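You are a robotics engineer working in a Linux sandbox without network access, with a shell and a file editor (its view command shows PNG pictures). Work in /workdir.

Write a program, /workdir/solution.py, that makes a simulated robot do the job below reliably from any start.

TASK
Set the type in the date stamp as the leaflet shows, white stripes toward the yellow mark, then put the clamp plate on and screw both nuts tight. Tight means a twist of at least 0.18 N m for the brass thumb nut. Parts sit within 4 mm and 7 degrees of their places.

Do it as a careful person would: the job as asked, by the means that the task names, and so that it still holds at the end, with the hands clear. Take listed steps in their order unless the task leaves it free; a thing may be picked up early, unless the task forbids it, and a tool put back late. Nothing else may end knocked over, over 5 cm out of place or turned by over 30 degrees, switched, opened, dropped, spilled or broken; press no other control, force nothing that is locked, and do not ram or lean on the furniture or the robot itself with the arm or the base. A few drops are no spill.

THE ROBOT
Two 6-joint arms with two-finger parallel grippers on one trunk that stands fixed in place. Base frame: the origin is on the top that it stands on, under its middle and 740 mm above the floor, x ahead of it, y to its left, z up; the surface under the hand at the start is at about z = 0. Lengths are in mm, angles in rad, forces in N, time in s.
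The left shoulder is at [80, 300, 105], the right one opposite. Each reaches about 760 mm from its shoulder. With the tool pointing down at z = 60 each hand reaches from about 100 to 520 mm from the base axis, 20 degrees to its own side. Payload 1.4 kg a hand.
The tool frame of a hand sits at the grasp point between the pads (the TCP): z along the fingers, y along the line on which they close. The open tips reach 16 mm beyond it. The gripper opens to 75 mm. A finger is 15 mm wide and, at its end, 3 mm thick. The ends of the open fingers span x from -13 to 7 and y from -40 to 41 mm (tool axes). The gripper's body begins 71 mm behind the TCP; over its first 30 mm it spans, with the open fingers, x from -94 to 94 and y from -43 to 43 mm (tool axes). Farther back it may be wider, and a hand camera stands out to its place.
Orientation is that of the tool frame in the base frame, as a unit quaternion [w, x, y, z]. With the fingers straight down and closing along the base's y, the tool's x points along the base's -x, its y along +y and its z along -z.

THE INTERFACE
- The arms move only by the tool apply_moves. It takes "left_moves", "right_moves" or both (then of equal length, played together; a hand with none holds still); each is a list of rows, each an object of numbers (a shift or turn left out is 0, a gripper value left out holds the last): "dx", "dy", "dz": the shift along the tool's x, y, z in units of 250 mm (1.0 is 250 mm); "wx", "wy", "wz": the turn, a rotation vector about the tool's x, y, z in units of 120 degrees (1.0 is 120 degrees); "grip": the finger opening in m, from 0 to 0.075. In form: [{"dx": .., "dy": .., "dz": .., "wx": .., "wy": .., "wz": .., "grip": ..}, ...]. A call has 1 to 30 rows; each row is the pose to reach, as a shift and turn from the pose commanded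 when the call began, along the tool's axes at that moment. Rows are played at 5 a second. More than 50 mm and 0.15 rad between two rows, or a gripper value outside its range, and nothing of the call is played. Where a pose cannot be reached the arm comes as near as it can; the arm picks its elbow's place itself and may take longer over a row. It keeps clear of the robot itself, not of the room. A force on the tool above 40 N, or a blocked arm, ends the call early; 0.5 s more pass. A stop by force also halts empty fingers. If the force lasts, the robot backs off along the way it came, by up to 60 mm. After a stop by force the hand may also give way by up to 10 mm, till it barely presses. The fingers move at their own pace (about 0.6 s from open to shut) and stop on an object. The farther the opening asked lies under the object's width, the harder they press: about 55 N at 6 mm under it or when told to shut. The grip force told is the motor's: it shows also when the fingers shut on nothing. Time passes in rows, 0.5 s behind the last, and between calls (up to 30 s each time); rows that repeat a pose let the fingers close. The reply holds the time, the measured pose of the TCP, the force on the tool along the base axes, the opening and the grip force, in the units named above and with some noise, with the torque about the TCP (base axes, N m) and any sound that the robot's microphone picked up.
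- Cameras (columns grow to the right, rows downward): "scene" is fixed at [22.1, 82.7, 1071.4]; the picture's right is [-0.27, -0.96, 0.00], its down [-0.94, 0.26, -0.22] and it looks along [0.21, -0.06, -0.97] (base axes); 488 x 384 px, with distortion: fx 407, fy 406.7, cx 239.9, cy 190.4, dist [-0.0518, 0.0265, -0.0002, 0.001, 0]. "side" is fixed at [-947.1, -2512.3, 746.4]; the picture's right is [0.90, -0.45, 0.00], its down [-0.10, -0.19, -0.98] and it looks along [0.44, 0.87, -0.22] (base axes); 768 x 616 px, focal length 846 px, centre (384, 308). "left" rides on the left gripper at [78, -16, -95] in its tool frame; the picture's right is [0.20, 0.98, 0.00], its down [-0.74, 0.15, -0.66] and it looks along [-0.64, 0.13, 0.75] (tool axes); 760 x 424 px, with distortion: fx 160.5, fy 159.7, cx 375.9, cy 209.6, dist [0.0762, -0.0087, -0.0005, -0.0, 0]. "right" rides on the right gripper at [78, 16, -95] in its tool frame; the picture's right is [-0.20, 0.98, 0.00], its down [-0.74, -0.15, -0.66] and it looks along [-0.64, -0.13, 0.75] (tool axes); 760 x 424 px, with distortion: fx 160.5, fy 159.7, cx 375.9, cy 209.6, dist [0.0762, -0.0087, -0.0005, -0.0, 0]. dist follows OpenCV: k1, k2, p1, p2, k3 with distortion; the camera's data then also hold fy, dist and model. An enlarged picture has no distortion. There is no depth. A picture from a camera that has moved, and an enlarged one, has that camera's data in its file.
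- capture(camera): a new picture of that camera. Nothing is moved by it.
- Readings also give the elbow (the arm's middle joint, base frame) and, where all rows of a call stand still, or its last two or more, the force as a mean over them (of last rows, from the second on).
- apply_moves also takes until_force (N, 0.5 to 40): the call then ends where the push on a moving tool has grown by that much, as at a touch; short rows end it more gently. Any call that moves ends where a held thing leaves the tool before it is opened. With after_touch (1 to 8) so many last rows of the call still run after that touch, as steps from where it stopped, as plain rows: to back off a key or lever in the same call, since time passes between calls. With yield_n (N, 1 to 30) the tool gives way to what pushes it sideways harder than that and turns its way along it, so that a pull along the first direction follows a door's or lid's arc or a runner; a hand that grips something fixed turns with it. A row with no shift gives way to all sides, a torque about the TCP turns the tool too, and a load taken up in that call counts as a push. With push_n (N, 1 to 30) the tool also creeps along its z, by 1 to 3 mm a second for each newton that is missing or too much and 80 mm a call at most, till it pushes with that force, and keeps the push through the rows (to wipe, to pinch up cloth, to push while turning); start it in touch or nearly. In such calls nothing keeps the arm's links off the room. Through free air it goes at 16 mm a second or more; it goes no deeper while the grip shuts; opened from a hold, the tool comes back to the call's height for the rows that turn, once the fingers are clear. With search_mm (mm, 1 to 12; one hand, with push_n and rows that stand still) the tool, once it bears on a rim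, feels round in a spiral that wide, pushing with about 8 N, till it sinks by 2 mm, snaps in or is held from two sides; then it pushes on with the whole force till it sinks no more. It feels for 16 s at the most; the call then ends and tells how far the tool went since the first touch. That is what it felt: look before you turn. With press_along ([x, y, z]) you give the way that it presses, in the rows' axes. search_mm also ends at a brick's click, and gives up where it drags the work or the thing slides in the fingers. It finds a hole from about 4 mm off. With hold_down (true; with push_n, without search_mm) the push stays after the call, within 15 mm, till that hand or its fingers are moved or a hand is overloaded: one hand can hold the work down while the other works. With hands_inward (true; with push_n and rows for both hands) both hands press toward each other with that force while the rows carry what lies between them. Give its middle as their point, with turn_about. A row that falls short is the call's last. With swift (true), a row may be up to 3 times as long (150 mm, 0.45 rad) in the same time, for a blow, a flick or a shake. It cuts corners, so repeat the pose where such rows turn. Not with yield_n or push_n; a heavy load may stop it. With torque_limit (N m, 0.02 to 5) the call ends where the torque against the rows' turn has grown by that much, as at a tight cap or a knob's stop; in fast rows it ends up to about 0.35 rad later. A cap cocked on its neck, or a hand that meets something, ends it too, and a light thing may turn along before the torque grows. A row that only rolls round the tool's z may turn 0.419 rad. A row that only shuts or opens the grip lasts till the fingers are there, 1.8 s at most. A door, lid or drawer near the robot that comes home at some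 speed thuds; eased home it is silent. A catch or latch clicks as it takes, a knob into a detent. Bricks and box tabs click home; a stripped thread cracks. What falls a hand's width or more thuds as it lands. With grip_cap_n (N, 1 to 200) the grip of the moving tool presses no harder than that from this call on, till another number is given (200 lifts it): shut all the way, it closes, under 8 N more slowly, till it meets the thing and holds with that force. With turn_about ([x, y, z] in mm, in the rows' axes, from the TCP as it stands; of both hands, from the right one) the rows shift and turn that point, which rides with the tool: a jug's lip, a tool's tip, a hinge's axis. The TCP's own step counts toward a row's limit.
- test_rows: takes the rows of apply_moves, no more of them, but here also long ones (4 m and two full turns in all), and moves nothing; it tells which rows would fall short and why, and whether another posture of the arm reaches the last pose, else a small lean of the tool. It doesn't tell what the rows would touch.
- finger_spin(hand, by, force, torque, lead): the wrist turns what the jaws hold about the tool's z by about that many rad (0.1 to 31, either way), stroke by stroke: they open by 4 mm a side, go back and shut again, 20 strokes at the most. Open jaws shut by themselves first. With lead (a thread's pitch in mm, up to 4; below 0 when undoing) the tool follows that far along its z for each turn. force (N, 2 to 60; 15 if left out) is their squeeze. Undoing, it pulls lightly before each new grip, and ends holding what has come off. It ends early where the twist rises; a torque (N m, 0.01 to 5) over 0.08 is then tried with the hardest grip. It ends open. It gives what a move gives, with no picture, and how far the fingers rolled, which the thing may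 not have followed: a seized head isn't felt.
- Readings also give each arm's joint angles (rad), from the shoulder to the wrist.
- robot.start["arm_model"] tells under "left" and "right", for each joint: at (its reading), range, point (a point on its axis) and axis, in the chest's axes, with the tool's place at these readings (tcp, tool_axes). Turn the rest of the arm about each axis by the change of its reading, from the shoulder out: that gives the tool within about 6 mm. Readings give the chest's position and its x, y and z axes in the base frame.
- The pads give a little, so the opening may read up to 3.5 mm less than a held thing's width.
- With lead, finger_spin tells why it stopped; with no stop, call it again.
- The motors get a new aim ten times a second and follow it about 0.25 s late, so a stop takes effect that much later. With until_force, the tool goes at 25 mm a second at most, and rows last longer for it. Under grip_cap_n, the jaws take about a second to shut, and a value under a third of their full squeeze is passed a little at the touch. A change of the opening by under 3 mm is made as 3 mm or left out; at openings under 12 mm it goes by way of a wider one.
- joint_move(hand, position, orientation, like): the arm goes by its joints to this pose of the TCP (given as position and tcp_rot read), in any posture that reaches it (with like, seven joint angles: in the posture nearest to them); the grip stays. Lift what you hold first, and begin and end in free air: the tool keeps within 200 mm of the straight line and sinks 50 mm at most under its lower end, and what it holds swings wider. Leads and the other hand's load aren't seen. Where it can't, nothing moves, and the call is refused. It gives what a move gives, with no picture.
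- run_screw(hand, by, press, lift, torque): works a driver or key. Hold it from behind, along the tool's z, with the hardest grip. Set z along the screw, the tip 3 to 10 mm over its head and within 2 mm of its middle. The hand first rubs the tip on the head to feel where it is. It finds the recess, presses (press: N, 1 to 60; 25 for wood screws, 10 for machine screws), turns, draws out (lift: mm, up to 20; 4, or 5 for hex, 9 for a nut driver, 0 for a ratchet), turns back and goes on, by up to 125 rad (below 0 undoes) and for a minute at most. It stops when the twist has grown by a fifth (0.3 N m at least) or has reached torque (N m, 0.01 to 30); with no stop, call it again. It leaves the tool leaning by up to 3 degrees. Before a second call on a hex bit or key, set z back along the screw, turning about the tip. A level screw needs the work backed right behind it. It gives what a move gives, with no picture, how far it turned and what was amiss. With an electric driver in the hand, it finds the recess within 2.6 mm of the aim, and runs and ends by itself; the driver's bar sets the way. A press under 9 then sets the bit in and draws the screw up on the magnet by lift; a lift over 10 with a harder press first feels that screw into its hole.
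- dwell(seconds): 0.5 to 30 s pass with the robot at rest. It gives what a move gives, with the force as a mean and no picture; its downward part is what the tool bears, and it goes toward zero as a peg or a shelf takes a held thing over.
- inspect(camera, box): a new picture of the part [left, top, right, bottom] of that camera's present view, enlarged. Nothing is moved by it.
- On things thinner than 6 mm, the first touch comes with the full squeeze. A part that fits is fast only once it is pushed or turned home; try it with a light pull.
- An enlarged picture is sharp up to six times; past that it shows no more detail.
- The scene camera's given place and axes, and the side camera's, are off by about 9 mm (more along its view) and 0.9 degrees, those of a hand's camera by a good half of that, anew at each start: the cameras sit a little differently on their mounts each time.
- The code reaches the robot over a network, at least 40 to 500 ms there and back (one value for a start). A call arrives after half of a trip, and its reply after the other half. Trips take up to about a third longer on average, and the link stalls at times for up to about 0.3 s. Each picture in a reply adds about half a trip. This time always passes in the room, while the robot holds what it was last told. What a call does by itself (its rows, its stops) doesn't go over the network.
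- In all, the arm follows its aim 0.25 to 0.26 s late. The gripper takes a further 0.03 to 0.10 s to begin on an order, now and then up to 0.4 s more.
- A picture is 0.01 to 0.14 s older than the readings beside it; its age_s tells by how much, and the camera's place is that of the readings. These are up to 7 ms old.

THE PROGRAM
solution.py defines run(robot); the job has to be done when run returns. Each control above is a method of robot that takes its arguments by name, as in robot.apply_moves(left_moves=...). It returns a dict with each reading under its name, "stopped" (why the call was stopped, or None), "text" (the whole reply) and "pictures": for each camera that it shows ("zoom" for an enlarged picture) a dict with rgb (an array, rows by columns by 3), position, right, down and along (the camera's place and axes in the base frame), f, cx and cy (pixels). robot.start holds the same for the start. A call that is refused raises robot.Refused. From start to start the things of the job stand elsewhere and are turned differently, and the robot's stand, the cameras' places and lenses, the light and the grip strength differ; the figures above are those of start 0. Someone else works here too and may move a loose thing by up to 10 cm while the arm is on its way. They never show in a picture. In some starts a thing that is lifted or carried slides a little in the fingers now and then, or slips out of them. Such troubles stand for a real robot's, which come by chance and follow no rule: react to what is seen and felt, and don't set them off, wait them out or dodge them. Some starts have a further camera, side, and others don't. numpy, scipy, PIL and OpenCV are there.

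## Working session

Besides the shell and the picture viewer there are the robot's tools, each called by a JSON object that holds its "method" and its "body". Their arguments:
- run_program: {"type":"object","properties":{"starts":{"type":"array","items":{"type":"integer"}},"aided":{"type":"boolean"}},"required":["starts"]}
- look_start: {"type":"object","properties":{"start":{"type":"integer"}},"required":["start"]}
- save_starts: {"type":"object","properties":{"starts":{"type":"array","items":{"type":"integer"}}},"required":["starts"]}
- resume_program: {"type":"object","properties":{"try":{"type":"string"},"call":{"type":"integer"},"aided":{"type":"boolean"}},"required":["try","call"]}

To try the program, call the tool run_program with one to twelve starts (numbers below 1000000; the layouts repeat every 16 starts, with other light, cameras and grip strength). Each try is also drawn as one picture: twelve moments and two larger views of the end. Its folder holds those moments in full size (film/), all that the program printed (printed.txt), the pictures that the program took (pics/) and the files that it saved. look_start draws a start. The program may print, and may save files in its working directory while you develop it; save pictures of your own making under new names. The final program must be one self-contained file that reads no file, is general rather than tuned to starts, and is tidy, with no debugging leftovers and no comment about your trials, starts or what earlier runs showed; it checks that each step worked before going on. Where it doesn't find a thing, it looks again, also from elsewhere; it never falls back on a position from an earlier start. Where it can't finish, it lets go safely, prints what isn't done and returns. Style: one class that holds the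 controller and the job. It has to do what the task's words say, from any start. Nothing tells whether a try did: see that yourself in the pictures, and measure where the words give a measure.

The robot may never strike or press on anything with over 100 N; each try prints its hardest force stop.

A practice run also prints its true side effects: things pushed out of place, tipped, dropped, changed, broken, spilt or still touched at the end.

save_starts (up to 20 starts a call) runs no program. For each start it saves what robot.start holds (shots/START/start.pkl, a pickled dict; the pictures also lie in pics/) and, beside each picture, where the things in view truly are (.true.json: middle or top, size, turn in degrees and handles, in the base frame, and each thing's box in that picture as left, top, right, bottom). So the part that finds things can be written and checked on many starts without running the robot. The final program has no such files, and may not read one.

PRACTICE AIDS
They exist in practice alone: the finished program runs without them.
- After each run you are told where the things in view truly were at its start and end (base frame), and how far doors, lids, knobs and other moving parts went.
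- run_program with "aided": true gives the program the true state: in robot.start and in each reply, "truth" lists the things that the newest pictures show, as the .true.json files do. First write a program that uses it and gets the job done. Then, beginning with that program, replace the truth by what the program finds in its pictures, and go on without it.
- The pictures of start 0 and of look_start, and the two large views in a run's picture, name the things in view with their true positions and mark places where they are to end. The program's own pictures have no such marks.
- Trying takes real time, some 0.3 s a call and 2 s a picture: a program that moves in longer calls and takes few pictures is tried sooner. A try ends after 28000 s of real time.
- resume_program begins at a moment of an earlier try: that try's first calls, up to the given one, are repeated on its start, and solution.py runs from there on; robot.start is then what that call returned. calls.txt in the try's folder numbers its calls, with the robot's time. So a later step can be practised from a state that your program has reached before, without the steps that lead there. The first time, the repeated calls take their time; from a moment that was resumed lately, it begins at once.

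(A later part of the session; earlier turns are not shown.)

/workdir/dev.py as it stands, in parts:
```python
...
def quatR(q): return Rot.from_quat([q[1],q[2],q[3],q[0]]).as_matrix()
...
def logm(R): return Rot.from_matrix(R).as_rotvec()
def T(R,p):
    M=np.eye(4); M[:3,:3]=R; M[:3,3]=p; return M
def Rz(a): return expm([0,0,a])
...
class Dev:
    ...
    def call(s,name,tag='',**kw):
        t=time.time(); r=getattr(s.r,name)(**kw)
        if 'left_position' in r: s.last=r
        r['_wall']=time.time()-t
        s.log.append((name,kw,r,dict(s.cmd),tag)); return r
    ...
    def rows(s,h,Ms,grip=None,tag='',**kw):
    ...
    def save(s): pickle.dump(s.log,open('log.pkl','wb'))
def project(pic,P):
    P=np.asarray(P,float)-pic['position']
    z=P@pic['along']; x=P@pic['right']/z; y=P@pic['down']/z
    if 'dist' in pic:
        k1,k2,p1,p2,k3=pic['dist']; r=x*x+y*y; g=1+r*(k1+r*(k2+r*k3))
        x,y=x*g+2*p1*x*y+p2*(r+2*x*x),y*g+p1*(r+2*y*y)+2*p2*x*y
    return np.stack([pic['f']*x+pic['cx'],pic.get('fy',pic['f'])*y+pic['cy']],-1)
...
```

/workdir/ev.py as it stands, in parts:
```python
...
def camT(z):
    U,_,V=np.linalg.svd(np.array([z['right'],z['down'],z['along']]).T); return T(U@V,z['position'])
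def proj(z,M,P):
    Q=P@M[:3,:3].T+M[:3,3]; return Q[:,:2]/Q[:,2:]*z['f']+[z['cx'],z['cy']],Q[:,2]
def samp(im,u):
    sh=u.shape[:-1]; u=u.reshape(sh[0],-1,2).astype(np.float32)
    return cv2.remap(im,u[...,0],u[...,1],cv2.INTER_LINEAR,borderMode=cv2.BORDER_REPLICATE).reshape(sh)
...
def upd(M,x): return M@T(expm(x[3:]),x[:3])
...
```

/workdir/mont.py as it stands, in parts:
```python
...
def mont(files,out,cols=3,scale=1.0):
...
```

View /workdir/v/a.png

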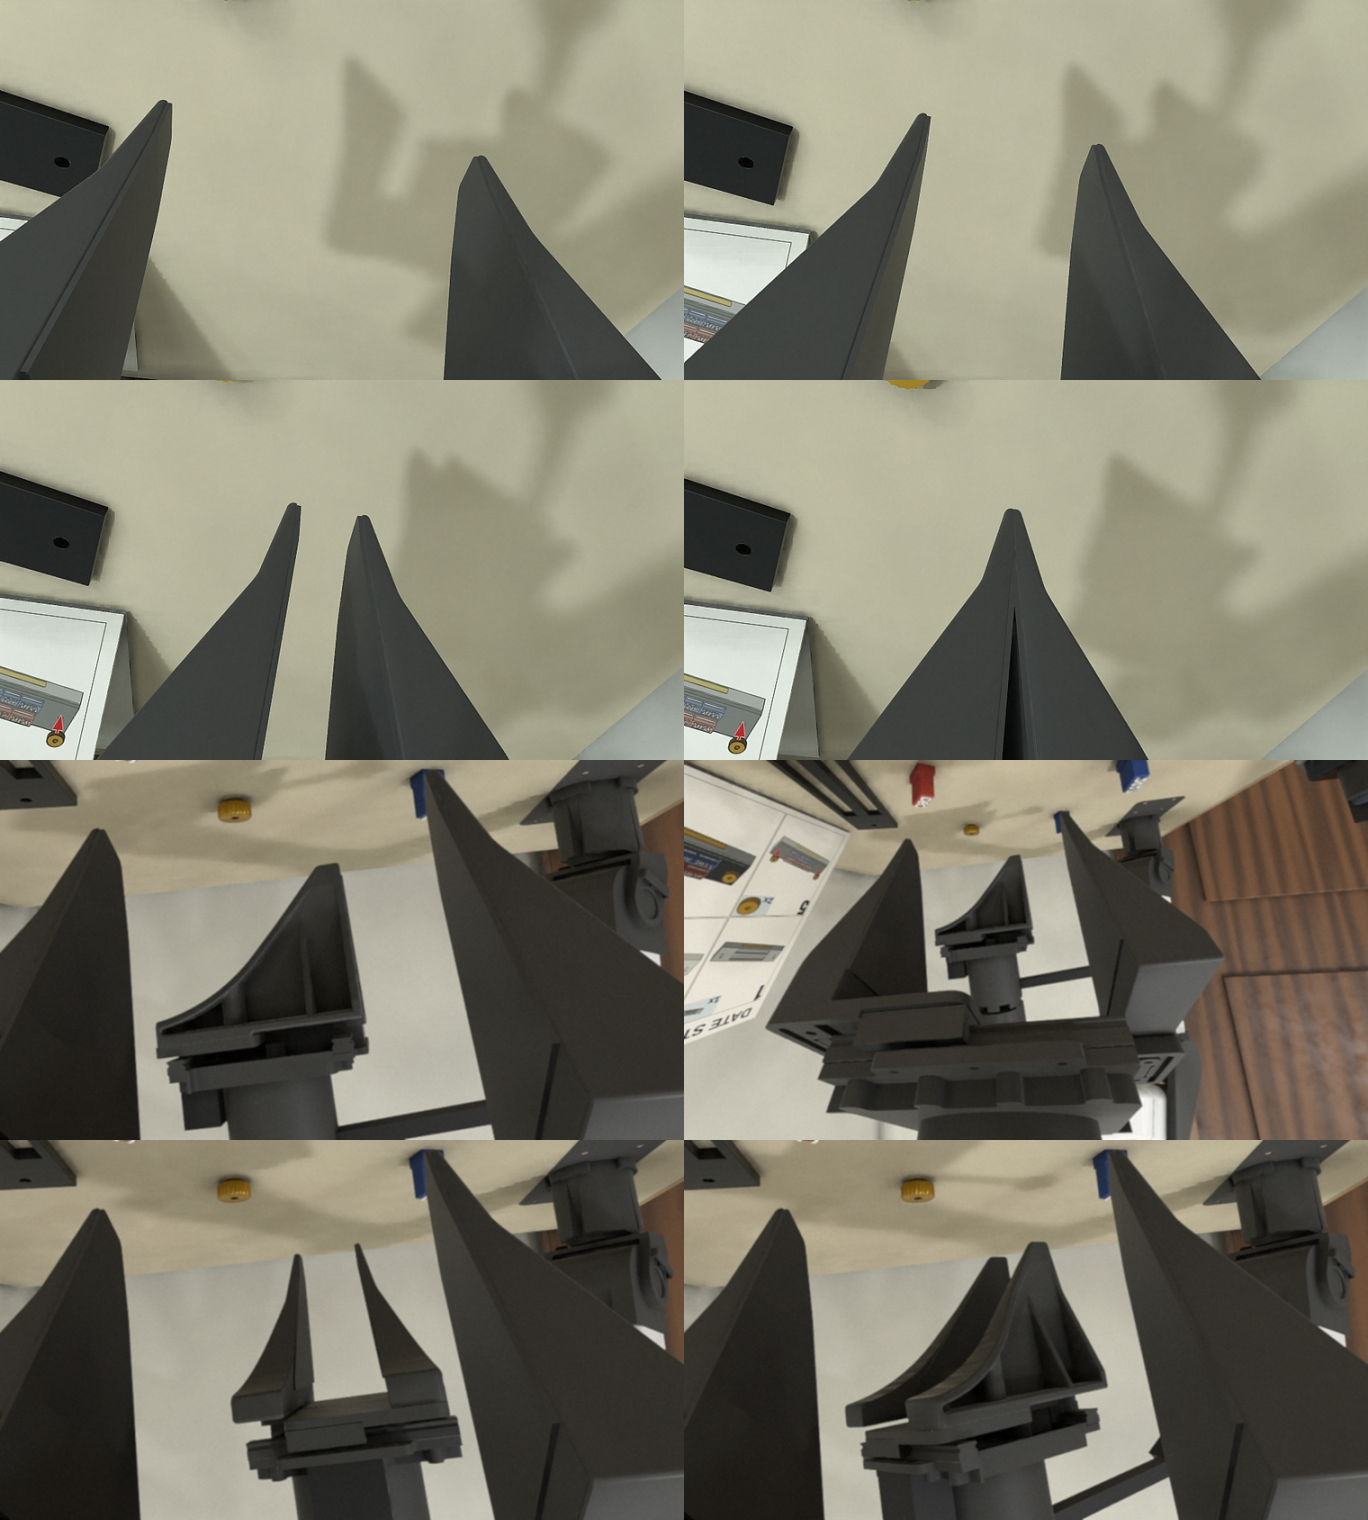

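```bash
cd /workdir
cat > solution.py <<'E'
import sys,os,time; sys.path.insert(0,'/workdir')
from dev import *
def run(robot):
    d=Dev(robot); print(time.time())
    try:
        pic=robot.start['pictures']['scene']
        for t in robot.start['truth']:
            u=project(pic,t['centre']); z=6 if t['size'][0]<100 else (3 if t['size'][0]<300 else 1.7); w,hh=244/z,192/z
            u=np.clip(u,[w,hh],[488-w,384-hh])
            d.call('inspect',t['name'],camera='scene',box=[int(u[0]-w),int(u[1]-hh),int(u[0]+w),int(u[1]+hh)])
        for g in (75,20):
            d.call('apply_moves',left_moves=[dict(grip=g/1000)]*3,right_moves=[dict(grip=g/1000)]*3)
            for h in ('left','right'): d.call('inspect',h,camera=h,box=[270,140,480,257])
    finally: d.save(); print(time.time())
E
```

```text
(no output)
```

{"method": "run_program", "body": {"starts": [16,18,19,20,21,22,23,24,25,26,27,28], "aided": true}}

```text
start 16: the program ran to its end; ended at 11 s after 19 calls; force stops 0; side effects: none; picture: runs/009_start16/film.png
truly, at the start (base frame, mm): type holder middle [228.0, -118.0, 24.0], turned 6.0 degrees; red word block middle [346.0, 195.0, 17.0], turned -168.0 degrees; red day block middle [154.0, -296.0, 17.0], turned -116.0 degrees; red month block middle [467.0, 222.0, 17.0], turned -11.0 degrees; red year block middle [442.0, -394.0, 17.0], turned 132.0 degrees; blue word block middle [388.0, -358.0, 17.0], turned 81.0 degrees; blue day block middle [137.0, -32.0, 17.0], turned 34.0 degrees; blue month block middle [208.0, -363.0, 17.0], turned -119.0 degrees; blue year block middle [339.0, 28.0, 17.0], turned -135.0 degrees; clamp plate middle [427.0, -133.0, 4.0], turned -85.0 degrees; brass thumb nut middle [239.0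, -22.0, 7.0], turned 37.0 degrees; brass thumb nut middle [299.0, -377.0, 7.0], turned 62.0 degrees; date stamp leaflet middle [603.0, -245.0, 133.0], turned -89.0 degrees
truly, at the end (base frame, mm): type holder middle [228.0, -118.0, 24.0], turned 6.0 degrees; red word block middle [346.0, 195.0, 17.0], turned -168.0 degrees; red day block middle [154.0, -296.0, 17.0], turned -116.0 degrees; red month block middle [467.0, 222.0, 17.0], turned -11.0 degrees; red year block middle [442.0, -394.0, 17.0], turned 132.0 degrees; blue word block middle [388.0, -358.0, 17.0], turned 81.0 degrees; blue day block middle [137.0, -32.0, 17.0], turned 34.0 degrees; blue month block middle [208.0, -363.0, 17.0], turned -119.0 degrees; blue year block middle [339.0, 28.0, 17.0], turned -135.0 degrees; clamp plate middle [427.0, -133.0, 4.0], turned -85.0 degrees; brass thumb nut middle [239.0, -22.0, 7.0], turned 37.0 degrees; brass thumb nut middle [299.0, -377.0, 7.0], turned 62.0 degrees; date stamp leaflet middle [603.0, -245.0, 133.0], turned -89.0 degrees
1798152085.0095332
1798152105.691024

start 18: the program ran to its end; ended at 4 s after 19 calls; force stops 0; side effects: none; picture: runs/009_start18/film.png
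truly, at the start (base frame, mm): type holder middle [317.0, 164.0, 24.0], turned -137.0 degrees; red word block middle [428.0, 401.0, 17.0], turned -67.0 degrees; red day block middle [276.0, -31.0, 17.0], turned 98.0 degrees; red month block middle [245.0, 226.0, 17.0], turned 117.0 degrees; red year block middle [78.0, -110.0, 17.0], turned 161.0 degrees; blue word block middle [157.0, 34.0, 17.0], turned -109.0 degrees; blue day block middle [675.0, 311.0, 17.0], turned -40.0 degrees; blue month block middle [242.0, -106.0, 17.0], turned -16.0 degrees; blue year block middle [549.0, 342.0, 17.0], turned -140.0 degrees; clamp plate middle [405.0, 80.0, 4.0], turned 65.0 degrees; brass thumb nut middle [482.0, 258.0, 7.0], turned 69.0 degrees; brass thumb nut middle [86.0, -37.0, 7.0], turned 28.0 degrees; date stamp leaflet middle [528.0, -63.0, 133.0], turned -133.0 degrees
truly, at the end (base frame, mm): type holder middle [317.0, 164.0, 24.0], turned -137.0 degrees; red word block middle [428.0, 401.0, 17.0], turned -67.0 degrees; red day block middle [276.0, -31.0, 17.0], turned 98.0 degrees; red month block middle [245.0, 226.0, 17.0], turned 117.0 degrees; red year block middle [78.0, -110.0, 17.0], turned 161.0 degrees; blue word block middle [157.0, 34.0, 17.0], turned -109.0 degrees; blue day block middle [675.0, 311.0, 17.0], turned -40.0 degrees; blue month block middle [242.0, -106.0, 17.0], turned -16.0 degrees; blue year block middle [549.0, 342.0, 17.0], turned -140.0 degrees; clamp plate middle [405.0, 80.0, 4.0], turned 65.0 degrees; brass thumb nut middle [482.0, 258.0, 7.0], turned 69.0 degrees; brass thumb nut middle [86.0, -37.0, 7.0], turned 28.0 degrees; date stamp leaflet middle [528.0, -63.0, 133.0], turned -133.0 degrees
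1798152085.2833865
1798152101.1401033

start 19: the program ran to its end; ended at 7 s after 19 calls; force stops 0; side effects: none; picture: runs/009_start19/film.png
truly, at the start (base frame, mm): type holder middle [297.0, 127.0, 24.0], turned 99.0 degrees; red word block middle [583.0, -64.0, 17.0], turned -137.0 degrees; red day block middle [127.0, 75.0, 17.0], turned -154.0 degrees; red month block middle [505.0, -55.0, 17.0], turned -148.0 degrees; red year block middle [486.0, -5.0, 17.0], turned 143.0 degrees; blue word block middle [468.0, 103.0, 17.0], turned 99.0 degrees; blue day block middle [331.0, -36.0, 17.0], turned 157.0 degrees; blue month block middle [33.0, 81.0, 17.0], turned 108.0 degrees; blue year block middle [676.0, 32.0, 17.0], turned 144.0 degrees; clamp plate middle [345.0, -118.0, 4.0], turned 175.0 degrees; brass thumb nut middle [524.0, -174.0, 7.0], turned -98.0 degrees; brass thumb nut middle [-7.0, -152.0, 7.0], turned -97.0 degrees; date stamp leaflet middle [374.0, -349.0, 133.0], turned -179.0 degrees
truly, at the end (base frame, mm): type holder middle [297.0, 127.0, 24.0], turned 99.0 degrees; red word block middle [583.0, -64.0, 17.0], turned -137.0 degrees; red day block middle [127.0, 75.0, 17.0], turned -154.0 degrees; red month block middle [505.0, -55.0, 17.0], turned -148.0 degrees; red year block middle [486.0, -5.0, 17.0], turned 143.0 degrees; blue word block middle [468.0, 103.0, 17.0], turned 99.0 degrees; blue day block middle [331.0, -36.0, 17.0], turned 157.0 degrees; blue month block middle [33.0, 81.0, 17.0], turned 108.0 degrees; blue year block middle [676.0, 32.0, 17.0], turned 144.0 degrees; clamp plate middle [345.0, -118.0, 4.0], turned 175.0 degrees; brass thumb nut middle [524.0, -174.0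, 7.0], turned -98.0 degrees; brass thumb nut middle [-7.0, -152.0, 7.0], turned -97.0 degrees; date stamp leaflet middle [374.0, -349.0, 133.0], turned -179.0 degrees
1798152085.8619273
1798152103.0701091

start 20: the program ran to its end; ended at 7 s after 19 calls; force stops 0; side effects: none; picture: runs/009_start20/film.png
truly, at the start (base frame, mm): type holder middle [300.0, 200.0, 24.0], turned -141.0 degrees; red word block middle [495.0, 552.0, 17.0], turned 70.0 degrees; red day block middle [80.0, 54.0, 17.0], turned -46.0 degrees; red month block middle [543.0, 298.0, 17.0], turned -178.0 degrees; red year block middle [213.0, -67.0, 17.0], turned 87.0 degrees; blue word block middle [263.0, -110.0, 17.0], turned 85.0 degrees; blue day block middle [484.0, 333.0, 17.0], turned -57.0 degrees; blue month block middle [69.0, -141.0, 17.0], turned 86.0 degrees; blue year block middle [474.0, 488.0, 17.0], turned 127.0 degrees; clamp plate middle [412.0, 177.0, 4.0], turned -139.0 degrees; brass thumb nut middle [420.0, 434.0, 7.0], turned 153.0 degrees; brass thumb nut middle [239.0, 300.0, 7.0], turned 22.0 degrees; date stamp leaflet middle [546.0, 69.0, 133.0], turned -134.0 degrees
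truly, at the end (base frame, mm): type holder middle [300.0, 200.0, 24.0], turned -141.0 degrees; red word block middle [495.0, 552.0, 17.0], turned 70.0 degrees; red day block middle [80.0, 54.0, 17.0], turned -46.0 degrees; red month block middle [543.0, 298.0, 17.0], turned -178.0 degrees; red year block middle [213.0, -67.0, 17.0], turned 87.0 degrees; blue word block middle [263.0, -110.0, 17.0], turned 85.0 degrees; blue day block middle [484.0, 333.0, 17.0], turned -57.0 degrees; blue month block middle [69.0, -141.0, 17.0], turned 86.0 degrees; blue year block middle [474.0, 488.0, 17.0], turned 127.0 degrees; clamp plate middle [412.0, 177.0, 4.0], turned -139.0 degrees; brass thumb nut middle [420.0, 434.0, 7.0], turned 153.0 degrees; brass thumb nut middle [239.0, 300.0, 7.0], turned 22.0 degrees; date stamp leaflet middle [546.0, 69.0, 133.0], turned -134.0 degrees
1798152141.5186868
1798152164.1094177

start 21: the program ran to its end; ended at 4 s after 19 calls; force stops 0; side effects: none; picture: runs/009_start21/film.png
truly, at the start (base frame, mm): type holder middle [145.0, 49.0, 24.0], turned 69.0 degrees; red word block middle [302.0, 163.0, 17.0], turned -30.0 degrees; red day block middle [393.0, -324.0, 17.0], turned 100.0 degrees; red month block middle [425.0, 335.0, 17.0], turned 104.0 degrees; red year block middle [491.0, -83.0, 17.0], turned -75.0 degrees; blue word block middle [486.0, -335.0, 17.0], turned 98.0 degrees; blue day block middle [542.0, 203.0, 17.0], turned -84.0 degrees; blue month block middle [226.0, -338.0, 17.0], turned 18.0 degrees; blue year block middle [467.0, 41.0, 17.0], turned -121.0 degrees; clamp plate middle [387.0, -96.0, 4.0], turned -84.0 degrees; brass thumb nut middle [259.0, -53.0, 7.0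], turned 19.0 degrees; brass thumb nut middle [148.0, -290.0, 7.0], turned -140.0 degrees; date stamp leaflet middle [629.0, -50.0, 133.0], turned -90.0 degrees
truly, at the end (base frame, mm): type holder middle [145.0, 49.0, 24.0], turned 69.0 degrees; red word block middle [302.0, 163.0, 17.0], turned -30.0 degrees; red day block middle [393.0, -324.0, 17.0], turned 100.0 degrees; red month block middle [425.0, 335.0, 17.0], turned 104.0 degrees; red year block middle [491.0, -83.0, 17.0], turned -75.0 degrees; blue word block middle [486.0, -335.0, 17.0], turned 98.0 degrees; blue day block middle [542.0, 203.0, 17.0], turned -84.0 degrees; blue month block middle [226.0, -338.0, 17.0], turned 18.0 degrees; blue year block middle [467.0, 41.0, 17.0], turned -121.0 degrees; clamp plate middle [387.0, -96.0, 4.0], turned -84.0 degrees; brass thumb nut middle [259.0, -53.0, 7.0], turned 19.0 degrees; brass thumb nut middle [148.0, -290.0, 7.0], turned -140.0 degrees; date stamp leaflet middle [629.0, -50.0, 133.0], turned -90.0 degrees
1798152085.9714878
1798152102.1497402

start 22: the program ran to its end; ended at 12 s after 19 calls; force stops 0; side effects: none; picture: runs/009_start22/film.png
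truly, at the start (base frame, mm): type holder middle [248.0, 78.0, 24.0], turned -135.0 degrees; red word block middle [310.0, 304.0, 17.0], turned 148.0 degrees; red day block middle [123.0, -77.0, 17.0], turned -58.0 degrees; red month block middle [505.0, 307.0, 17.0], turned -94.0 degrees; red year block middle [279.0, -194.0, 17.0], turned -2.0 degrees; blue word block middle [128.0, 206.0, 17.0], turned 62.0 degrees; blue day block middle [217.0, 162.0, 17.0], turned -175.0 degrees; blue month block middle [294.0, -53.0, 17.0], turned 17.0 degrees; blue year block middle [533.0, 264.0, 17.0], turned -99.0 degrees; clamp plate middle [390.0, 77.0, 4.0], turned -146.0 degrees; brass thumb nut middle [424.0, 445.0, 7.0], turned 110.0 degrees; brass thumb nut middle [101.0, -114.0, 7.0], turned 137.0 degrees; date stamp leaflet middle [499.0, -59.0, 133.0], turned -135.0 degrees
truly, at the end (base frame, mm): type holder middle [248.0, 78.0, 24.0], turned -135.0 degrees; red word block middle [310.0, 304.0, 17.0], turned 148.0 degrees; red day block middle [123.0, -77.0, 17.0], turned -58.0 degrees; red month block middle [505.0, 307.0, 17.0], turned -94.0 degrees; red year block middle [279.0, -194.0, 17.0], turned -2.0 degrees; blue word block middle [128.0, 206.0, 17.0], turned 62.0 degrees; blue day block middle [217.0, 162.0, 17.0], turned -175.0 degrees; blue month block middle [294.0, -53.0, 17.0], turned 17.0 degrees; blue year block middle [533.0, 264.0, 17.0], turned -99.0 degrees; clamp plate middle [390.0, 77.0, 4.0], turned -146.0 degrees; brass thumb nut middle [424.0, 445.0, 7.0], turned 110.0 degrees; brass thumb nut middle [101.0, -114.0, 7.0], turned 137.0 degrees; date stamp leaflet middle [499.0, -59.0, 133.0], turned -135.0 degrees
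1798152107.3316069
1798152138.6407177

start 23: the program ran to its end; ended at 10 s after 19 calls; force stops 0; side effects: none; picture: runs/009_start23/film.png
truly, at the start (base frame, mm): type holder middle [383.0, -32.0, 24.0], turned -178.0 degrees; red word block middle [651.0, -168.0, 17.0], turned 151.0 degrees; red day block middle [194.0, -153.0, 17.0], turned -83.0 degrees; red month block middle [497.0, 130.0, 17.0], turned 163.0 degrees; red year block middle [91.0, 24.0, 17.0], turned 91.0 degrees; blue word block middle [304.0, -192.0, 17.0], turned -168.0 degrees; blue day block middle [317.0, 137.0, 17.0], turned 40.0 degrees; blue month block middle [-11.0, -107.0, 17.0], turned -124.0 degrees; blue year block middle [634.0, 89.0, 17.0], turned -45.0 degrees; clamp plate middle [414.0, -128.0, 4.0], turned -179.0 degrees; brass thumb nut middle [722.0, -10.0, 7.0], turned -40.0 degrees; brass thumb nut middle [206.0, -30.0, 7.0], turned 167.0 degrees; date stamp leaflet middle [382.0, -343.0, 133.0], turned -177.0 degrees
truly, at the end (base frame, mm): type holder middle [383.0, -32.0, 24.0], turned -178.0 degrees; red word block middle [651.0, -168.0, 17.0], turned 151.0 degrees; red day block middle [194.0, -153.0, 17.0], turned -83.0 degrees; red month block middle [497.0, 130.0, 17.0], turned 163.0 degrees; red year block middle [91.0, 24.0, 17.0], turned 91.0 degrees; blue word block middle [304.0, -192.0, 17.0], turned -168.0 degrees; blue day block middle [317.0, 137.0, 17.0], turned 40.0 degrees; blue month block middle [-11.0, -107.0, 17.0], turned -124.0 degrees; blue year block middle [634.0, 89.0, 17.0], turned -45.0 degrees; clamp plate middle [414.0, -128.0, 4.0], turned -179.0 degrees; brass thumb nut middle [722.0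, -10.0, 7.0], turned -40.0 degrees; brass thumb nut middle [206.0, -30.0, 7.0], turned 167.0 degrees; date stamp leaflet middle [382.0, -343.0, 133.0], turned -177.0 degrees
1798152108.4529405
1798152137.29732

start 24: the program ran to its end; ended at 6 s after 19 calls; force stops 0; side effects: none; picture: runs/009_start24/film.png
truly, at the start (base frame, mm): type holder middle [252.0, 220.0, 24.0], turned -178.0 degrees; red word block middle [345.0, 345.0, 17.0], turned -37.0 degrees; red day block middle [269.0, -150.0, 17.0], turned -23.0 degrees; red month block middle [339.0, 415.0, 17.0], turned 143.0 degrees; red year block middle [413.0, 317.0, 17.0], turned -19.0 degrees; blue word block middle [145.0, 26.0, 17.0], turned -90.0 degrees; blue day block middle [536.0, 379.0, 17.0], turned -167.0 degrees; blue month block middle [194.0, -31.0, 17.0], turned 152.0 degrees; blue year block middle [588.0, 426.0, 17.0], turned -28.0 degrees; clamp plate middle [441.0, 57.0, 4.0], turned 46.0 degrees; brass thumb nut middle [527.0, 290.0, 7.0], turned -5.0 degrees; brass thumb nut middle [293.0, 16.0, 7.0], turned -46.0 degrees; date stamp leaflet middle [551.0, -56.0, 133.0], turned -135.0 degrees
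truly, at the end (base frame, mm): type holder middle [252.0, 220.0, 24.0], turned -178.0 degrees; red word block middle [345.0, 345.0, 17.0], turned -37.0 degrees; red day block middle [269.0, -150.0, 17.0], turned -23.0 degrees; red month block middle [339.0, 415.0, 17.0], turned 143.0 degrees; red year block middle [413.0, 317.0, 17.0], turned -19.0 degrees; blue word block middle [145.0, 26.0, 17.0], turned -90.0 degrees; blue day block middle [536.0, 379.0, 17.0], turned -167.0 degrees; blue month block middle [194.0, -31.0, 17.0], turned 152.0 degrees; blue year block middle [588.0, 426.0, 17.0], turned -28.0 degrees; clamp plate middle [441.0, 57.0, 4.0], turned 46.0 degrees; brass thumb nut middle [527.0, 290.0, 7.0], turned -5.0 degrees; brass thumb nut middle [293.0, 16.0, 7.0], turned -46.0 degrees; date stamp leaflet middle [551.0, -56.0, 133.0], turned -135.0 degrees
1798152106.978203
1798152133.4711215

start 25: the program ran to its end; ended at 4 s after 19 calls; force stops 0; side effects: none; picture: runs/009_start25/film.png
truly, at the start (base frame, mm): type holder middle [239.0, 195.0, 24.0], turned 171.0 degrees; red word block middle [407.0, 290.0, 17.0], turned 118.0 degrees; red day block middle [516.0, 106.0, 17.0], turned -95.0 degrees; red month block middle [579.0, 315.0, 17.0], turned 27.0 degrees; red year block middle [307.0, -41.0, 17.0], turned -63.0 degrees; blue word block middle [145.0, -122.0, 17.0], turned -23.0 degrees; blue day block middle [445.0, 327.0, 17.0], turned 71.0 degrees; blue month block middle [272.0, -83.0, 17.0], turned 94.0 degrees; blue year block middle [660.0, 355.0, 17.0], turned -71.0 degrees; clamp plate middle [412.0, 111.0, 4.0], turned -127.0 degrees; brass thumb nut middle [522.0, 226.0,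 7.0], turned 13.0 degrees; brass thumb nut middle [152.0, 52.0, 7.0], turned 21.0 degrees; date stamp leaflet middle [551.0, -56.0, 133.0], turned -135.0 degrees
truly, at the end (base frame, mm): type holder middle [239.0, 195.0, 24.0], turned 171.0 degrees; red word block middle [407.0, 290.0, 17.0], turned 118.0 degrees; red day block middle [516.0, 106.0, 17.0], turned -95.0 degrees; red month block middle [579.0, 315.0, 17.0], turned 27.0 degrees; red year block middle [307.0, -41.0, 17.0], turned -63.0 degrees; blue word block middle [145.0, -122.0, 17.0], turned -23.0 degrees; blue day block middle [445.0, 327.0, 17.0], turned 71.0 degrees; blue month block middle [272.0, -83.0, 17.0], turned 94.0 degrees; blue year block middle [660.0, 355.0, 17.0], turned -71.0 degrees; clamp plate middle [412.0, 111.0, 4.0], turned -127.0 degrees; brass thumb nut middle [522.0, 226.0, 7.0], turned 13.0 degrees; brass thumb nut middle [152.0, 52.0, 7.0], turned 21.0 degrees; date stamp leaflet middle [551.0, -56.0, 133.0], turned -135.0 degrees
1798152141.1344712
1798152159.1661627

start 26: the program ran to its end; ended at 13 s after 19 calls; force stops 0; side effects: none; picture: runs/009_start26/film.png
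truly, at the start (base frame, mm): type holder middle [264.0, 221.0, 24.0], turned 50.0 degrees; red word block middle [554.0, 233.0, 17.0], turned 2.0 degrees; red day block middle [304.0, 111.0, 17.0], turned 35.0 degrees; red month block middle [421.0, 265.0, 17.0], turned -147.0 degrees; red year block middle [382.0, 333.0, 17.0], turned 17.0 degrees; blue word block middle [214.0, 25.0, 17.0], turned 72.0 degrees; blue day block middle [605.0, 275.0, 17.0], turned 11.0 degrees; blue month block middle [162.0, 68.0, 17.0], turned -74.0 degrees; blue year block middle [478.0, 456.0, 17.0], turned 49.0 degrees; clamp plate middle [433.0, 122.0, 4.0], turned 41.0 degrees; brass thumb nut middle [444.0, 372.0, 7.0], turned -178.0 degrees; brass thumb nut middle [172.0, -30.0, 7.0], turned 164.0 degrees; date stamp leaflet middle [506.0, -30.0, 133.0], turned -135.0 degrees
truly, at the end (base frame, mm): type holder middle [264.0, 221.0, 24.0], turned 50.0 degrees; red word block middle [554.0, 233.0, 17.0], turned 2.0 degrees; red day block middle [304.0, 111.0, 17.0], turned 35.0 degrees; red month block middle [421.0, 265.0, 17.0], turned -147.0 degrees; red year block middle [382.0, 333.0, 17.0], turned 17.0 degrees; blue word block middle [214.0, 25.0, 17.0], turned 72.0 degrees; blue day block middle [605.0, 275.0, 17.0], turned 11.0 degrees; blue month block middle [162.0, 68.0, 17.0], turned -74.0 degrees; blue year block middle [478.0, 456.0, 17.0], turned 49.0 degrees; clamp plate middle [433.0, 122.0, 4.0], turned 41.0 degrees; brass thumb nut middle [444.0, 372.0, 7.0], turned -178.0 degrees; brass thumb nut middle [172.0, -30.0, 7.0], turned 164.0 degrees; date stamp leaflet middle [506.0, -30.0, 133.0], turned -135.0 degrees
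1798152141.8260593
1798152170.0322068

start 27: the program ran to its end; ended at 4 s after 19 calls; force stops 0; side effects: none; picture: runs/009_start27/film.png
truly, at the start (base frame, mm): type holder middle [319.0, 165.0, 24.0], turned -91.0 degrees; red word block middle [299.0, 436.0, 17.0], turned -69.0 degrees; red day block middle [564.0, -104.0, 17.0], turned 165.0 degrees; red month block middle [350.0, 510.0, 17.0], turned 149.0 degrees; red year block middle [486.0, -47.0, 17.0], turned -132.0 degrees; blue word block middle [207.0, -209.0, 17.0], turned -113.0 degrees; blue day block middle [414.0, 340.0, 17.0], turned 74.0 degrees; blue month block middle [407.0, 8.0, 17.0], turned -143.0 degrees; blue year block middle [183.0, 207.0, 17.0], turned -14.0 degrees; clamp plate middle [417.0, 180.0, 4.0], turned 83.0 degrees; brass thumb nut middle [230.0, 123.0, 7.0], turned 42.0 degrees; brass thumb nut middle [493.0, 212.0, 7.0], turned 117.0 degrees; date stamp leaflet middle [629.0, 150.0, 133.0], turned -90.0 degrees
truly, at the end (base frame, mm): type holder middle [319.0, 165.0, 24.0], turned -91.0 degrees; red word block middle [299.0, 436.0, 17.0], turned -69.0 degrees; red day block middle [564.0, -104.0, 17.0], turned 165.0 degrees; red month block middle [350.0, 510.0, 17.0], turned 149.0 degrees; red year block middle [486.0, -47.0, 17.0], turned -132.0 degrees; blue word block middle [207.0, -209.0, 17.0], turned -113.0 degrees; blue day block middle [414.0, 340.0, 17.0], turned 74.0 degrees; blue month block middle [407.0, 8.0, 17.0], turned -143.0 degrees; blue year block middle [183.0, 207.0, 17.0], turned -14.0 degrees; clamp plate middle [417.0, 180.0, 4.0], turned 83.0 degrees; brass thumb nut middle [230.0, 123.0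, 7.0], turned 42.0 degrees; brass thumb nut middle [493.0, 212.0, 7.0], turned 117.0 degrees; date stamp leaflet middle [629.0, 150.0, 133.0], turned -90.0 degrees
1798152106.742302
1798152129.4613824

start 28: the program ran to its end; ended at 14 s after 19 calls; force stops 0; side effects: none; picture: runs/009_start28/film.png
truly, at the start (base frame, mm): type holder middle [116.0, -144.0, 24.0], turned 172.0 degrees; red word block middle [150.0, -6.0, 17.0], turned 123.0 degrees; red day block middle [168.0, -221.0, 17.0], turned 119.0 degrees; red month block middle [135.0, 120.0, 17.0], turned 163.0 degrees; red year block middle [235.0, -321.0, 17.0], turned -62.0 degrees; blue word block middle [345.0, -209.0, 17.0], turned -148.0 degrees; blue day block middle [316.0, 261.0, 17.0], turned -150.0 degrees; blue month block middle [203.0, 108.0, 17.0], turned 71.0 degrees; blue year block middle [228.0, 457.0, 17.0], turned -54.0 degrees; clamp plate middle [281.0, 87.0, 4.0], turned 82.0 degrees; brass thumb nut middle [390.0, 326.0, 7.0], turned -111.0 degrees; brass thumb nut middle [284.0, -128.0, 7.0], turned 15.0 degrees; date stamp leaflet middle [529.0, 50.0, 133.0], turned -90.0 degrees
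truly, at the end (base frame, mm): type holder middle [116.0, -144.0, 24.0], turned 172.0 degrees; red word block middle [150.0, -6.0, 17.0], turned 123.0 degrees; red day block middle [168.0, -221.0, 17.0], turned 119.0 degrees; red month block middle [135.0, 120.0, 17.0], turned 163.0 degrees; red year block middle [235.0, -321.0, 17.0], turned -62.0 degrees; blue word block middle [345.0, -209.0, 17.0], turned -148.0 degrees; blue day block middle [316.0, 261.0, 17.0], turned -150.0 degrees; blue month block middle [203.0, 108.0, 17.0], turned 71.0 degrees; blue year block middle [228.0, 457.0, 17.0], turned -54.0 degrees; clamp plate middle [281.0, 87.0, 4.0], turned 82.0 degrees; brass thumb nut middle [390.0, 326.0, 7.0], turned -111.0 degrees; brass thumb nut middle [284.0, -128.0, 7.0], turned 15.0 degrees; date stamp leaflet middle [529.0, 50.0, 133.0], turned -90.0 degrees
1798152140.0725882
1798152165.7792635
```

```bash
cd /workdir; for f in runs/009*/printed.txt; do echo $f $(cat $f); done
```

```text
runs/009_start16/printed.txt 1798152085.0095332 1798152105.691024
runs/009_start18/printed.txt 1798152085.2833865 1798152101.1401033
runs/009_start19/printed.txt 1798152085.8619273 1798152103.0701091
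runs/009_start20/printed.txt 1798152141.5186868 1798152164.1094177
runs/009_start21/printed.txt 1798152085.9714878 1798152102.1497402
runs/009_start22/printed.txt 1798152107.3316069 1798152138.6407177
runs/009_start23/printed.txt 1798152108.4529405 1798152137.29732
runs/009_start24/printed.txt 1798152106.978203 1798152133.4711215
runs/009_start25/printed.txt 1798152141.1344712 1798152159.1661627
runs/009_start26/printed.txt 1798152141.8260593 1798152170.0322068
runs/009_start27/printed.txt 1798152106.742302 1798152129.4613824
runs/009_start28/printed.txt 1798152140.0725882 1798152165.7792635
```

```bash
cd /workdir
cat > tips.py <<'E'
from ev import *
import glob
def apex(z,M,P):
    """far end of the dark finger near P"""
    im=cv2.GaussianBlur(z['rgb'].astype(np.float32).mean(2),(0,0),.8)
    u=proj(z,M,np.array([P,P+[0,0,1]]))[0]; return im,u
R_={}
for f in sorted(glob.glob('runs/009*/log.pkl')):
    L=pickle.load(open(f,'rb')); rows={}
    for n,kw,r,c,t in L:
        if 'left_position' in r: last=r
        if t in('left','right'):
            z=r['pictures']['zoom']; Tt=T(quatR(last[t+'_tcp_rot']),last[t+'_position']); M=np.linalg.inv(camT(z))@Tt; g=last[t+'_finger_gap']
            for sg in(-1,1):
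                P=np.array([3,sg*(g/2+1),16.]); im,u=apex(z,M,P)
                x0,y0=np.round(u[0]).astype(int); w=45
                sub=im[y0-w:y0+w,x0-w:x0+w]; th=(np.percentile(sub,3)+np.median(sub[:20]))/2
                m=(cv2.resize(sub,None,fx=4,fy=4,interpolation=cv2.INTER_LINEAR)<th).astype(np.uint8)
                nn,lab=cv2.connectedComponents(m); k=np.bincount(lab[-1][lab[-1]>0]).argmax() if lab[-1].any() else -1
                yy,xx=np.nonzero(lab==k)
                if not len(yy): continue
                d=proj(z,M,np.array([P,P+[1,0,0]]))[0]; d=(d[1]-d[0])/np.linalg.norm(d[1]-d[0])
                s=xx*d[0]+yy*d[1]; top=s>s.max()-12; c=np.array([xx[top].mean(),yy[top].mean()]); c+=d*(s.max()-c@d)
                c=(c+.5)/4-.5+[x0-w,y0-w]
                ray=np.linalg.inv(M)[:3,:3]@np.r_[(c-[z['cx'],z['cy']])/z['f'],1]; o=np.linalg.inv(M)[:3,3]
                rows.setdefault(t,[]).append((g,sg,o,ray/np.linalg.norm(ray)))
    for h,rs in rows.items():
        def res(x): return np.concatenate([np.cross(np.array([x[0],x[1]+sg*(g/2+x[3]),x[2]])-o,ray) for g,sg,o,ray in rs])
        s=least_squares(res,[3,0,16,1]); print(f[5:16],h,s.x,'%.2f'%np.abs(s.fun).max(),[r[0] for r in rs[::2]]); 
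        if np.abs(s.fun).max()<.6: R_.setdefault(h,[]).append(s.x)
for h in R_: print(h,np.mean(R_[h],0),np.std(R_[h],0))
E
python3 tips.py
```

```text
009_start16 left [ 9.11 -0.24 16.04  1.63] 0.48 [75.0, 19.9]
009_start16 right [ 3.56 -4.04 14.09  1.73] 0.02 [75.0, 19.9]
009_start18 left [-2.5  -1.85 13.49  1.66] 0.11 [74.9, 20.1]
009_start18 right [ 4.5  -4.42 24.4   2.  ] 4.60 [74.9, 20.5]
009_start19 left [18.43 -7.03  2.08 -1.16] 3.60 [75.0, 19.9]
009_start19 right [ 26.3    5.1  -10.82  -2.34] 4.39 [75.0, 20.1]
009_start20 left [ 0.28  7.69 24.27  1.29] 4.68 [75.0, 20.4]
009_start20 right [16.61 -1.62  6.44  0.19] 3.19 [75.0, 20.4]
009_start21 left [ 3.49 -3.08 17.58  1.62] 0.24 [75.0, 20.2]
009_start21 right [ 6.31  1.36 14.78  1.76] 0.14 [75.0, 19.6]
009_start22 left [ 24.63  -6.26 -16.45  -7.21] 4.77 [75.0, 20.2]
009_start22 right [ 3.19 -3.72 27.74  1.61] 5.43 [75.0, 19.5]
009_start23 left [ 23.62  -5.85 -10.5   -2.51] 6.26 [75.0, 19.6]
009_start23 right [ 27.21   4.35 -14.52  -3.54] 5.13 [75.0, 19.6]
009_start24 left [ 3.8  -1.2  18.22  1.6 ] 0.11 [75.0, 20.0]
009_start24 right [ 8.09  3.68 17.34  1.56] 0.06 [75.0, 20.4]
009_start25 left [ 9.79 -4.42 13.03  2.13] 1.98 [75.0, 20.5]
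009_start25 right [ 5.42 -0.79 12.13  1.58] 0.09 [75.0, 20.3]
009_start26 left [ 9.6   2.62 10.14  1.54] 0.59 [74.9, 20.0]
009_start26 right [12.97  1.52  1.13 -3.66] 9.73 [74.9, 20.0]
009_start27 left [ 12.22  22.05  10.63 -20.08] 0.02 [75.1]
009_start27 right [ 8.28  1.64 18.41  1.64] 0.16 [75.1, 20.5]
009_start28 left [ 1.05 -3.47 22.05  6.04] 4.54 [75.0, 20.6]
009_start28 right [13.43  3.67 17.75  1.32] 0.79 [75.0, 20.2]
left [ 5.95  3.05 14.35 -2.  ] [4.91 8.67 3.18 8.08]
right [ 6.33  0.37 15.35  1.65] [1.76 2.62 2.26 0.08]
```

```bash
cd /workdir
cat > m2.py <<'E'
from ev import *
import glob,itertools
def boxedges(c,hf,r):
    E=[]
    for a in range(3):
        b,d=(a+1)%3,(a+2)%3
        for sb,sd in itertools.product((-1,1),repeat=2):
            I=np.eye(3); m=np.array(c,float)+I[b]*sb*(hf[b]-r)+I[d]*sd*(hf[d]-r)
            E.append((m,I[a],hf[a]-r-.5,I[b]*sb,I[d]*sd,r))
    return E
def contour(boxes,eye,n=12):
    P=[];D=[];N=[];ok=[]
    for bx in boxes:
        for m,a,l,n1,n2,r in boxedges(*bx):
            v=eye-m; v1,v2=v@n1,v@n2; dist=np.hypot(v1,v2); base=np.arctan2(v2,v1); dl=np.arccos(r/dist)
            c=[(x+np.pi-np.pi/4)%(2*np.pi)-np.pi for x in(base+dl,base-dl)]; th=min(c,key=abs); good=abs(th)<np.pi/4; th+=np.pi/4
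            nn=n1*np.cos(th)+n2*np.sin(th); t=np.linspace(-l,l,n)
            P.append(m+nn*r+t[:,None]*a); D.append(np.tile(a,(n,1))); N.append(np.tile(nn,(n,1))); ok+=[good]*n
    P,D,N,ok=np.vstack(P),np.vstack(D),np.vstack(N),np.array(ok)
    ray=P+N*.8-eye
    for c,hf,r in boxes:
        t1=(np.array(c)-hf+.35*r-eye)/ray; t2=(np.array(c)+hf-.35*r-eye)/ray
        ok&=~(np.minimum(t1,t2).max(1)<np.maximum(t1,t2).min(1))
    return P,D,N,ok
def meas(z,ch,M,boxes,rad,n=12):
    eye=np.linalg.inv(M)[:3,3]; P,D,N,ok=contour(boxes,eye,n)
    u,dep=proj(z,M,P); t=proj(z,M,P+D*.1)[0]-u; t/=np.linalg.norm(t,axis=1)[:,None]
    nn=np.c_[t[:,1],-t[:,0]]; nn*=np.sign((nn*(proj(z,M,P+N*.1)[0]-u)).sum(1))[:,None]
    s=np.arange(-rad-3,rad+4); U=u[:,None,None]+nn[:,None,None]*s[None,:,None,None]+t[:,None,None]*np.array([-1,0,1])[None,None,:,None]
    p=samp(ch,U).mean(2); g=p[:,:-2]-p[:,2:]
    i=np.argmax(g[:,2:-2],1)+2; r=np.arange(len(i)); a,b,c=g[r,i-1],g[r,i],g[r,i+1]
    off=s[1:-1][i]+np.clip(.5*(a-c)/np.minimum(a-2*b+c,-1e-6),-1,1); H,W=ch.shape
    ok&=(b>5)&(u[:,0]>5)&(u[:,0]<W-5)&(u[:,1]>5)&(u[:,1]<H-5)
    return np.where(ok)[0],(u+nn*off[:,None])[ok],nn[ok]
def chan(z,k):
    f=cv2.GaussianBlur(z['rgb'].astype(np.float32),(0,0),.8)
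    return {'red':f[...,0]-f[...,1]-.35*f.mean(2),'blue':f[...,2]-f[...,0]-.25*f.mean(2),'dark':-f.mean(2)}[k]
def centre(z,ch,M,boxes,k):
    f=cv2.GaussianBlur(z['rgb'].astype(np.float32),(0,0),1.5)
    m={'red':(f[...,0]-f[...,1])/(f[...,0]+f[...,1])>.3,'blue':(f[...,2]-f[...,0])/(f[...,2]+f[...,0])>.2,'dark':f.mean(2)<50}[k].astype(np.float32)
    t=np.zeros_like(m)
    for c,hf,r in boxes:
        cs=np.array(c)+np.array(list(itertools.product((-1,1),repeat=3)))*hf
        cv2.fillConvexPoly(t,cv2.convexHull(proj(z,M,cs)[0].astype(np.int32)),1)
    pad=200 if m.shape[1]>500 else 70
    sc=cv2.matchTemplate(cv2.copyMakeBorder(m-.3,pad,pad,pad,pad,cv2.BORDER_CONSTANT,value=0),t,cv2.TM_CCORR)
    j,i=np.unravel_index(sc.argmax(),sc.shape); u0,dep=proj(z,M,np.zeros((1,3)))
    M=M.copy(); M[:2,3]+=np.array([i-pad,j-pad])*dep[0]/z['f']; return M
def blk(L,d):
    wb,hf,ht,r,wf,dl=d
    return [([0,0,hf/2],np.array([L/2+dl,wf/2,hf/2]),r),([0,0,ht/2],np.array([L/2+dl,wb/2,ht/2]),r)]
def plate(L,d):
    a,yi,yo,t=d
    return [([(122+a)/2*s,0,t/2],np.array([(122-a)/2,29,t/2]),.01) for s in(-1,1)]+[([0,(29+yo)/2*s,t/2],np.array([122,(29-yo)/2,t/2]),.01) for s in(-1,1)]+[([0,0,t/2],np.array([122,yi,t/2]),.01)]
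def solve(views,model,d,sig,n=12):
    d=np.array(d,float)
    for rad in(14,8,4,3,3):
        A=np.diag(1/np.array(sig)**2)*0; g=np.zeros(len(d)); keep=[]; errs=[]
        for v in views:
            z,ch,L,M0=v['z'],v['ch'],v['L'],v['M0']
            m=v['m']=meas(z,ch,v['M'],model(L,d),rad,n)
            if len(m[0])<20: continue
            def res(x):
                M=upd(v['M'],x[:6]); E=np.linalg.inv(M0)@M
                P=contour(model(L,d+x[6:]),np.linalg.inv(v['M'])[:3,3],n)[0][m[0]]
                return np.r_[((proj(z,M,P)[0]-m[1])*m[2]).sum(1),E[:3,3]/v['s'][0],logm(E[:3,:3])/v['s'][1]]
            k=6+len(d); r=res(np.zeros(k)); J=np.array([(res(np.eye(k)[i]*1e-4)-r)/1e-4 for i in range(k)]).T
            w=np.ones(len(r))
            for _ in range(5):
                x=-np.linalg.solve(J[:,:6].T@(J[:,:6]*w[:,None]),J[:,:6].T@(w*r)); e=r+J[:,:6]@x; w[:-6]=1/(1+(e[:-6]/(rad/4))**2)
            errs.append(np.median(np.abs(e[:-6])))
            if errs[-1]>rad/3: v['M']=upd(v['M'],x); continue
            Hh=J.T@(J*w[:,None]); b=J.T@(w*r); I=np.linalg.inv(Hh[:6,:6])
            A+=Hh[6:,6:]-Hh[6:,:6]@I@Hh[:6,6:]; g+=b[6:]-Hh[6:,:6]@I@b[:6]; keep.append((v,I,Hh,b))
        A+=np.diag(1/np.array(sig)**2); dd=-np.linalg.solve(A,g)*(rad<14); d+=dd
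        for v,I,Hh,b in keep: v['M']=upd(v['M'],-I@(b[:6]+Hh[:6,6:]@dd))
        print(d,np.sqrt(np.diag(np.linalg.inv(A))),len(keep),np.median(errs))
    return d
LEN=dict(word=46,day=19,month=28,year=36)
if __name__=='__main__':
    V=[];VP=[]
    d0=[14,10,33,1,18,0]
    for f in sorted(glob.glob('runs/009*/log.pkl'))[:8]:
        L=pickle.load(open(f,'rb')); tr={t['name']:t for t in L[0][2]['truth']}
        for n,kw,r,c,t in L:
            if 'block' in t or 'plate' in t:
                z=r['pictures']['zoom']; th=tr[t]; M=np.linalg.inv(camT(z))@T(Rz(np.radians(th['yaw'])),th['centre'][:2]+[0])
                if 'block' in t:
                    k=t.split()[0]; ch=chan(z,k); Ln=LEN[t.split()[1]]; M=centre(z,ch,M,blk(Ln,d0),k); V.append(dict(z=z,ch=ch,L=Ln,M=M,M0=M,s=(5,.015)))
                else:
                    ch=chan(z,'dark'); M=centre(z,ch,M,plate(0,[66,7.5,22.5,8]),'dark'); VP.append(dict(z=z,ch=ch,L=0,M=M,M0=M,s=(8,.015)))
    print('plate'); solve(VP,plate,[66,7.5,22.5,8],[5,5,5,2],30)
    print('scene'); solve(V,blk,d0,[3,3,3,.5,3,1])
    L=pickle.load(open('runs/005_start1/log.pkl','rb')); Z=[r['pictures']['zoom'] for n,kw,r,c,t in L if n=='inspect']; V=[]
    for i,k,Ln,p,yaw in((0,'blue',19,[206,204],-26),(1,'blue',19,[206,204],-26),(2,'blue',19,[206,204],-26),(4,'red',28,[359,27],-131),(5,'red',28,[359,27],-131)):
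        z=Z[i]; M=np.linalg.inv(camT(z))@T(Rz(np.radians(yaw)),p+[0]); ch=chan(z,k); M=centre(z,ch,M,blk(Ln,d0),k); V.append(dict(z=z,ch=ch,L=Ln,M=M,M0=M,s=(10,.05)))
    print('hand'); d=solve(V,blk,d0,[3,3,3,.5,3,.01])
    ims=[]
    for v in V:
        im=v['z']['rgb'][...,::-1].copy(); P,D,N,ok=contour(blk(v['L'],d),np.linalg.inv(v['M'])[:3,3],20)
        for p in proj(v['z'],v['M'],P[ok])[0]: cv2.circle(im,tuple(np.round(p).astype(int)),1,(0,255,0),-1)
        ims.append(im[:330,200:520])
    from mont import mont; mont(ims,'v/a.png',5)
    pickle.dump((V,d),open('v/blk.pkl','wb'))
E
time python3 m2.py
```

```text
plate
[66.   7.5 22.5  8. ] [0.07 0.06 0.07 0.17] 8 0.5283236612955067
[65.86  7.33 22.59  6.64] [0.08 0.07 0.08 0.18] 8 0.37966438504381284
[65.74  7.27 22.7   6.18] [0.09 0.07 0.08 0.19] 8 0.27098245902419116
[65.61  7.2  22.75  6.21] [0.1  0.07 0.08 0.19] 8 0.1963811419099593
[65.52  7.19 22.74  6.16] [0.1  0.07 0.08 0.19] 8 0.16180732030494122
scene
[14. 10. 33.  1. 18.  0.] [0.06 0.17 0.14 0.09 0.04 0.02] 64 0.24157720310895653
[14.14 10.58 32.74  1.07 17.89  0.04] [0.05 0.17 0.14 0.08 0.04 0.02] 64 0.15996984497252253
[14.21 10.67 32.97  1.18 17.99  0.05] [0.06 0.2  0.14 0.09 0.05 0.02] 62 0.13416578310015093
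[14.21 10.69 33.01  1.15 17.99  0.04] [0.06 0.21 0.14 0.09 0.05 0.02] 62 0.12499892964304744
[14.23 10.69 33.    1.14 17.97  0.04] [0.06 0.21 0.14 0.09 0.05 0.02] 63 0.123234685256998
hand
[14. 10. 33.  1. 18.  0.] [0.07 0.44 0.6  0.19 0.08 0.01] 5 0.2647632819237895
[14.01 10.2  32.54  0.76 17.88  0.  ] [0.08 0.46 0.56 0.22 0.08 0.01] 5 0.06718165143572313
[13.99 10.16 32.58  0.71 17.87  0.  ] [0.08 0.46 0.55 0.23 0.08 0.01] 5 0.06582930686318014
[13.97 10.15 32.69  0.68 17.89  0.  ] [0.08 0.47 0.55 0.23 0.08 0.01] 5 0.05752710409812545
[13.97 10.12 32.71  0.68 17.89  0.  ] [0.08 0.46 0.55 0.23 0.08 0.01] 5 0.0537136655059823
real	0m10.080s
user	0m9.679s
sys	0m0.381s
```

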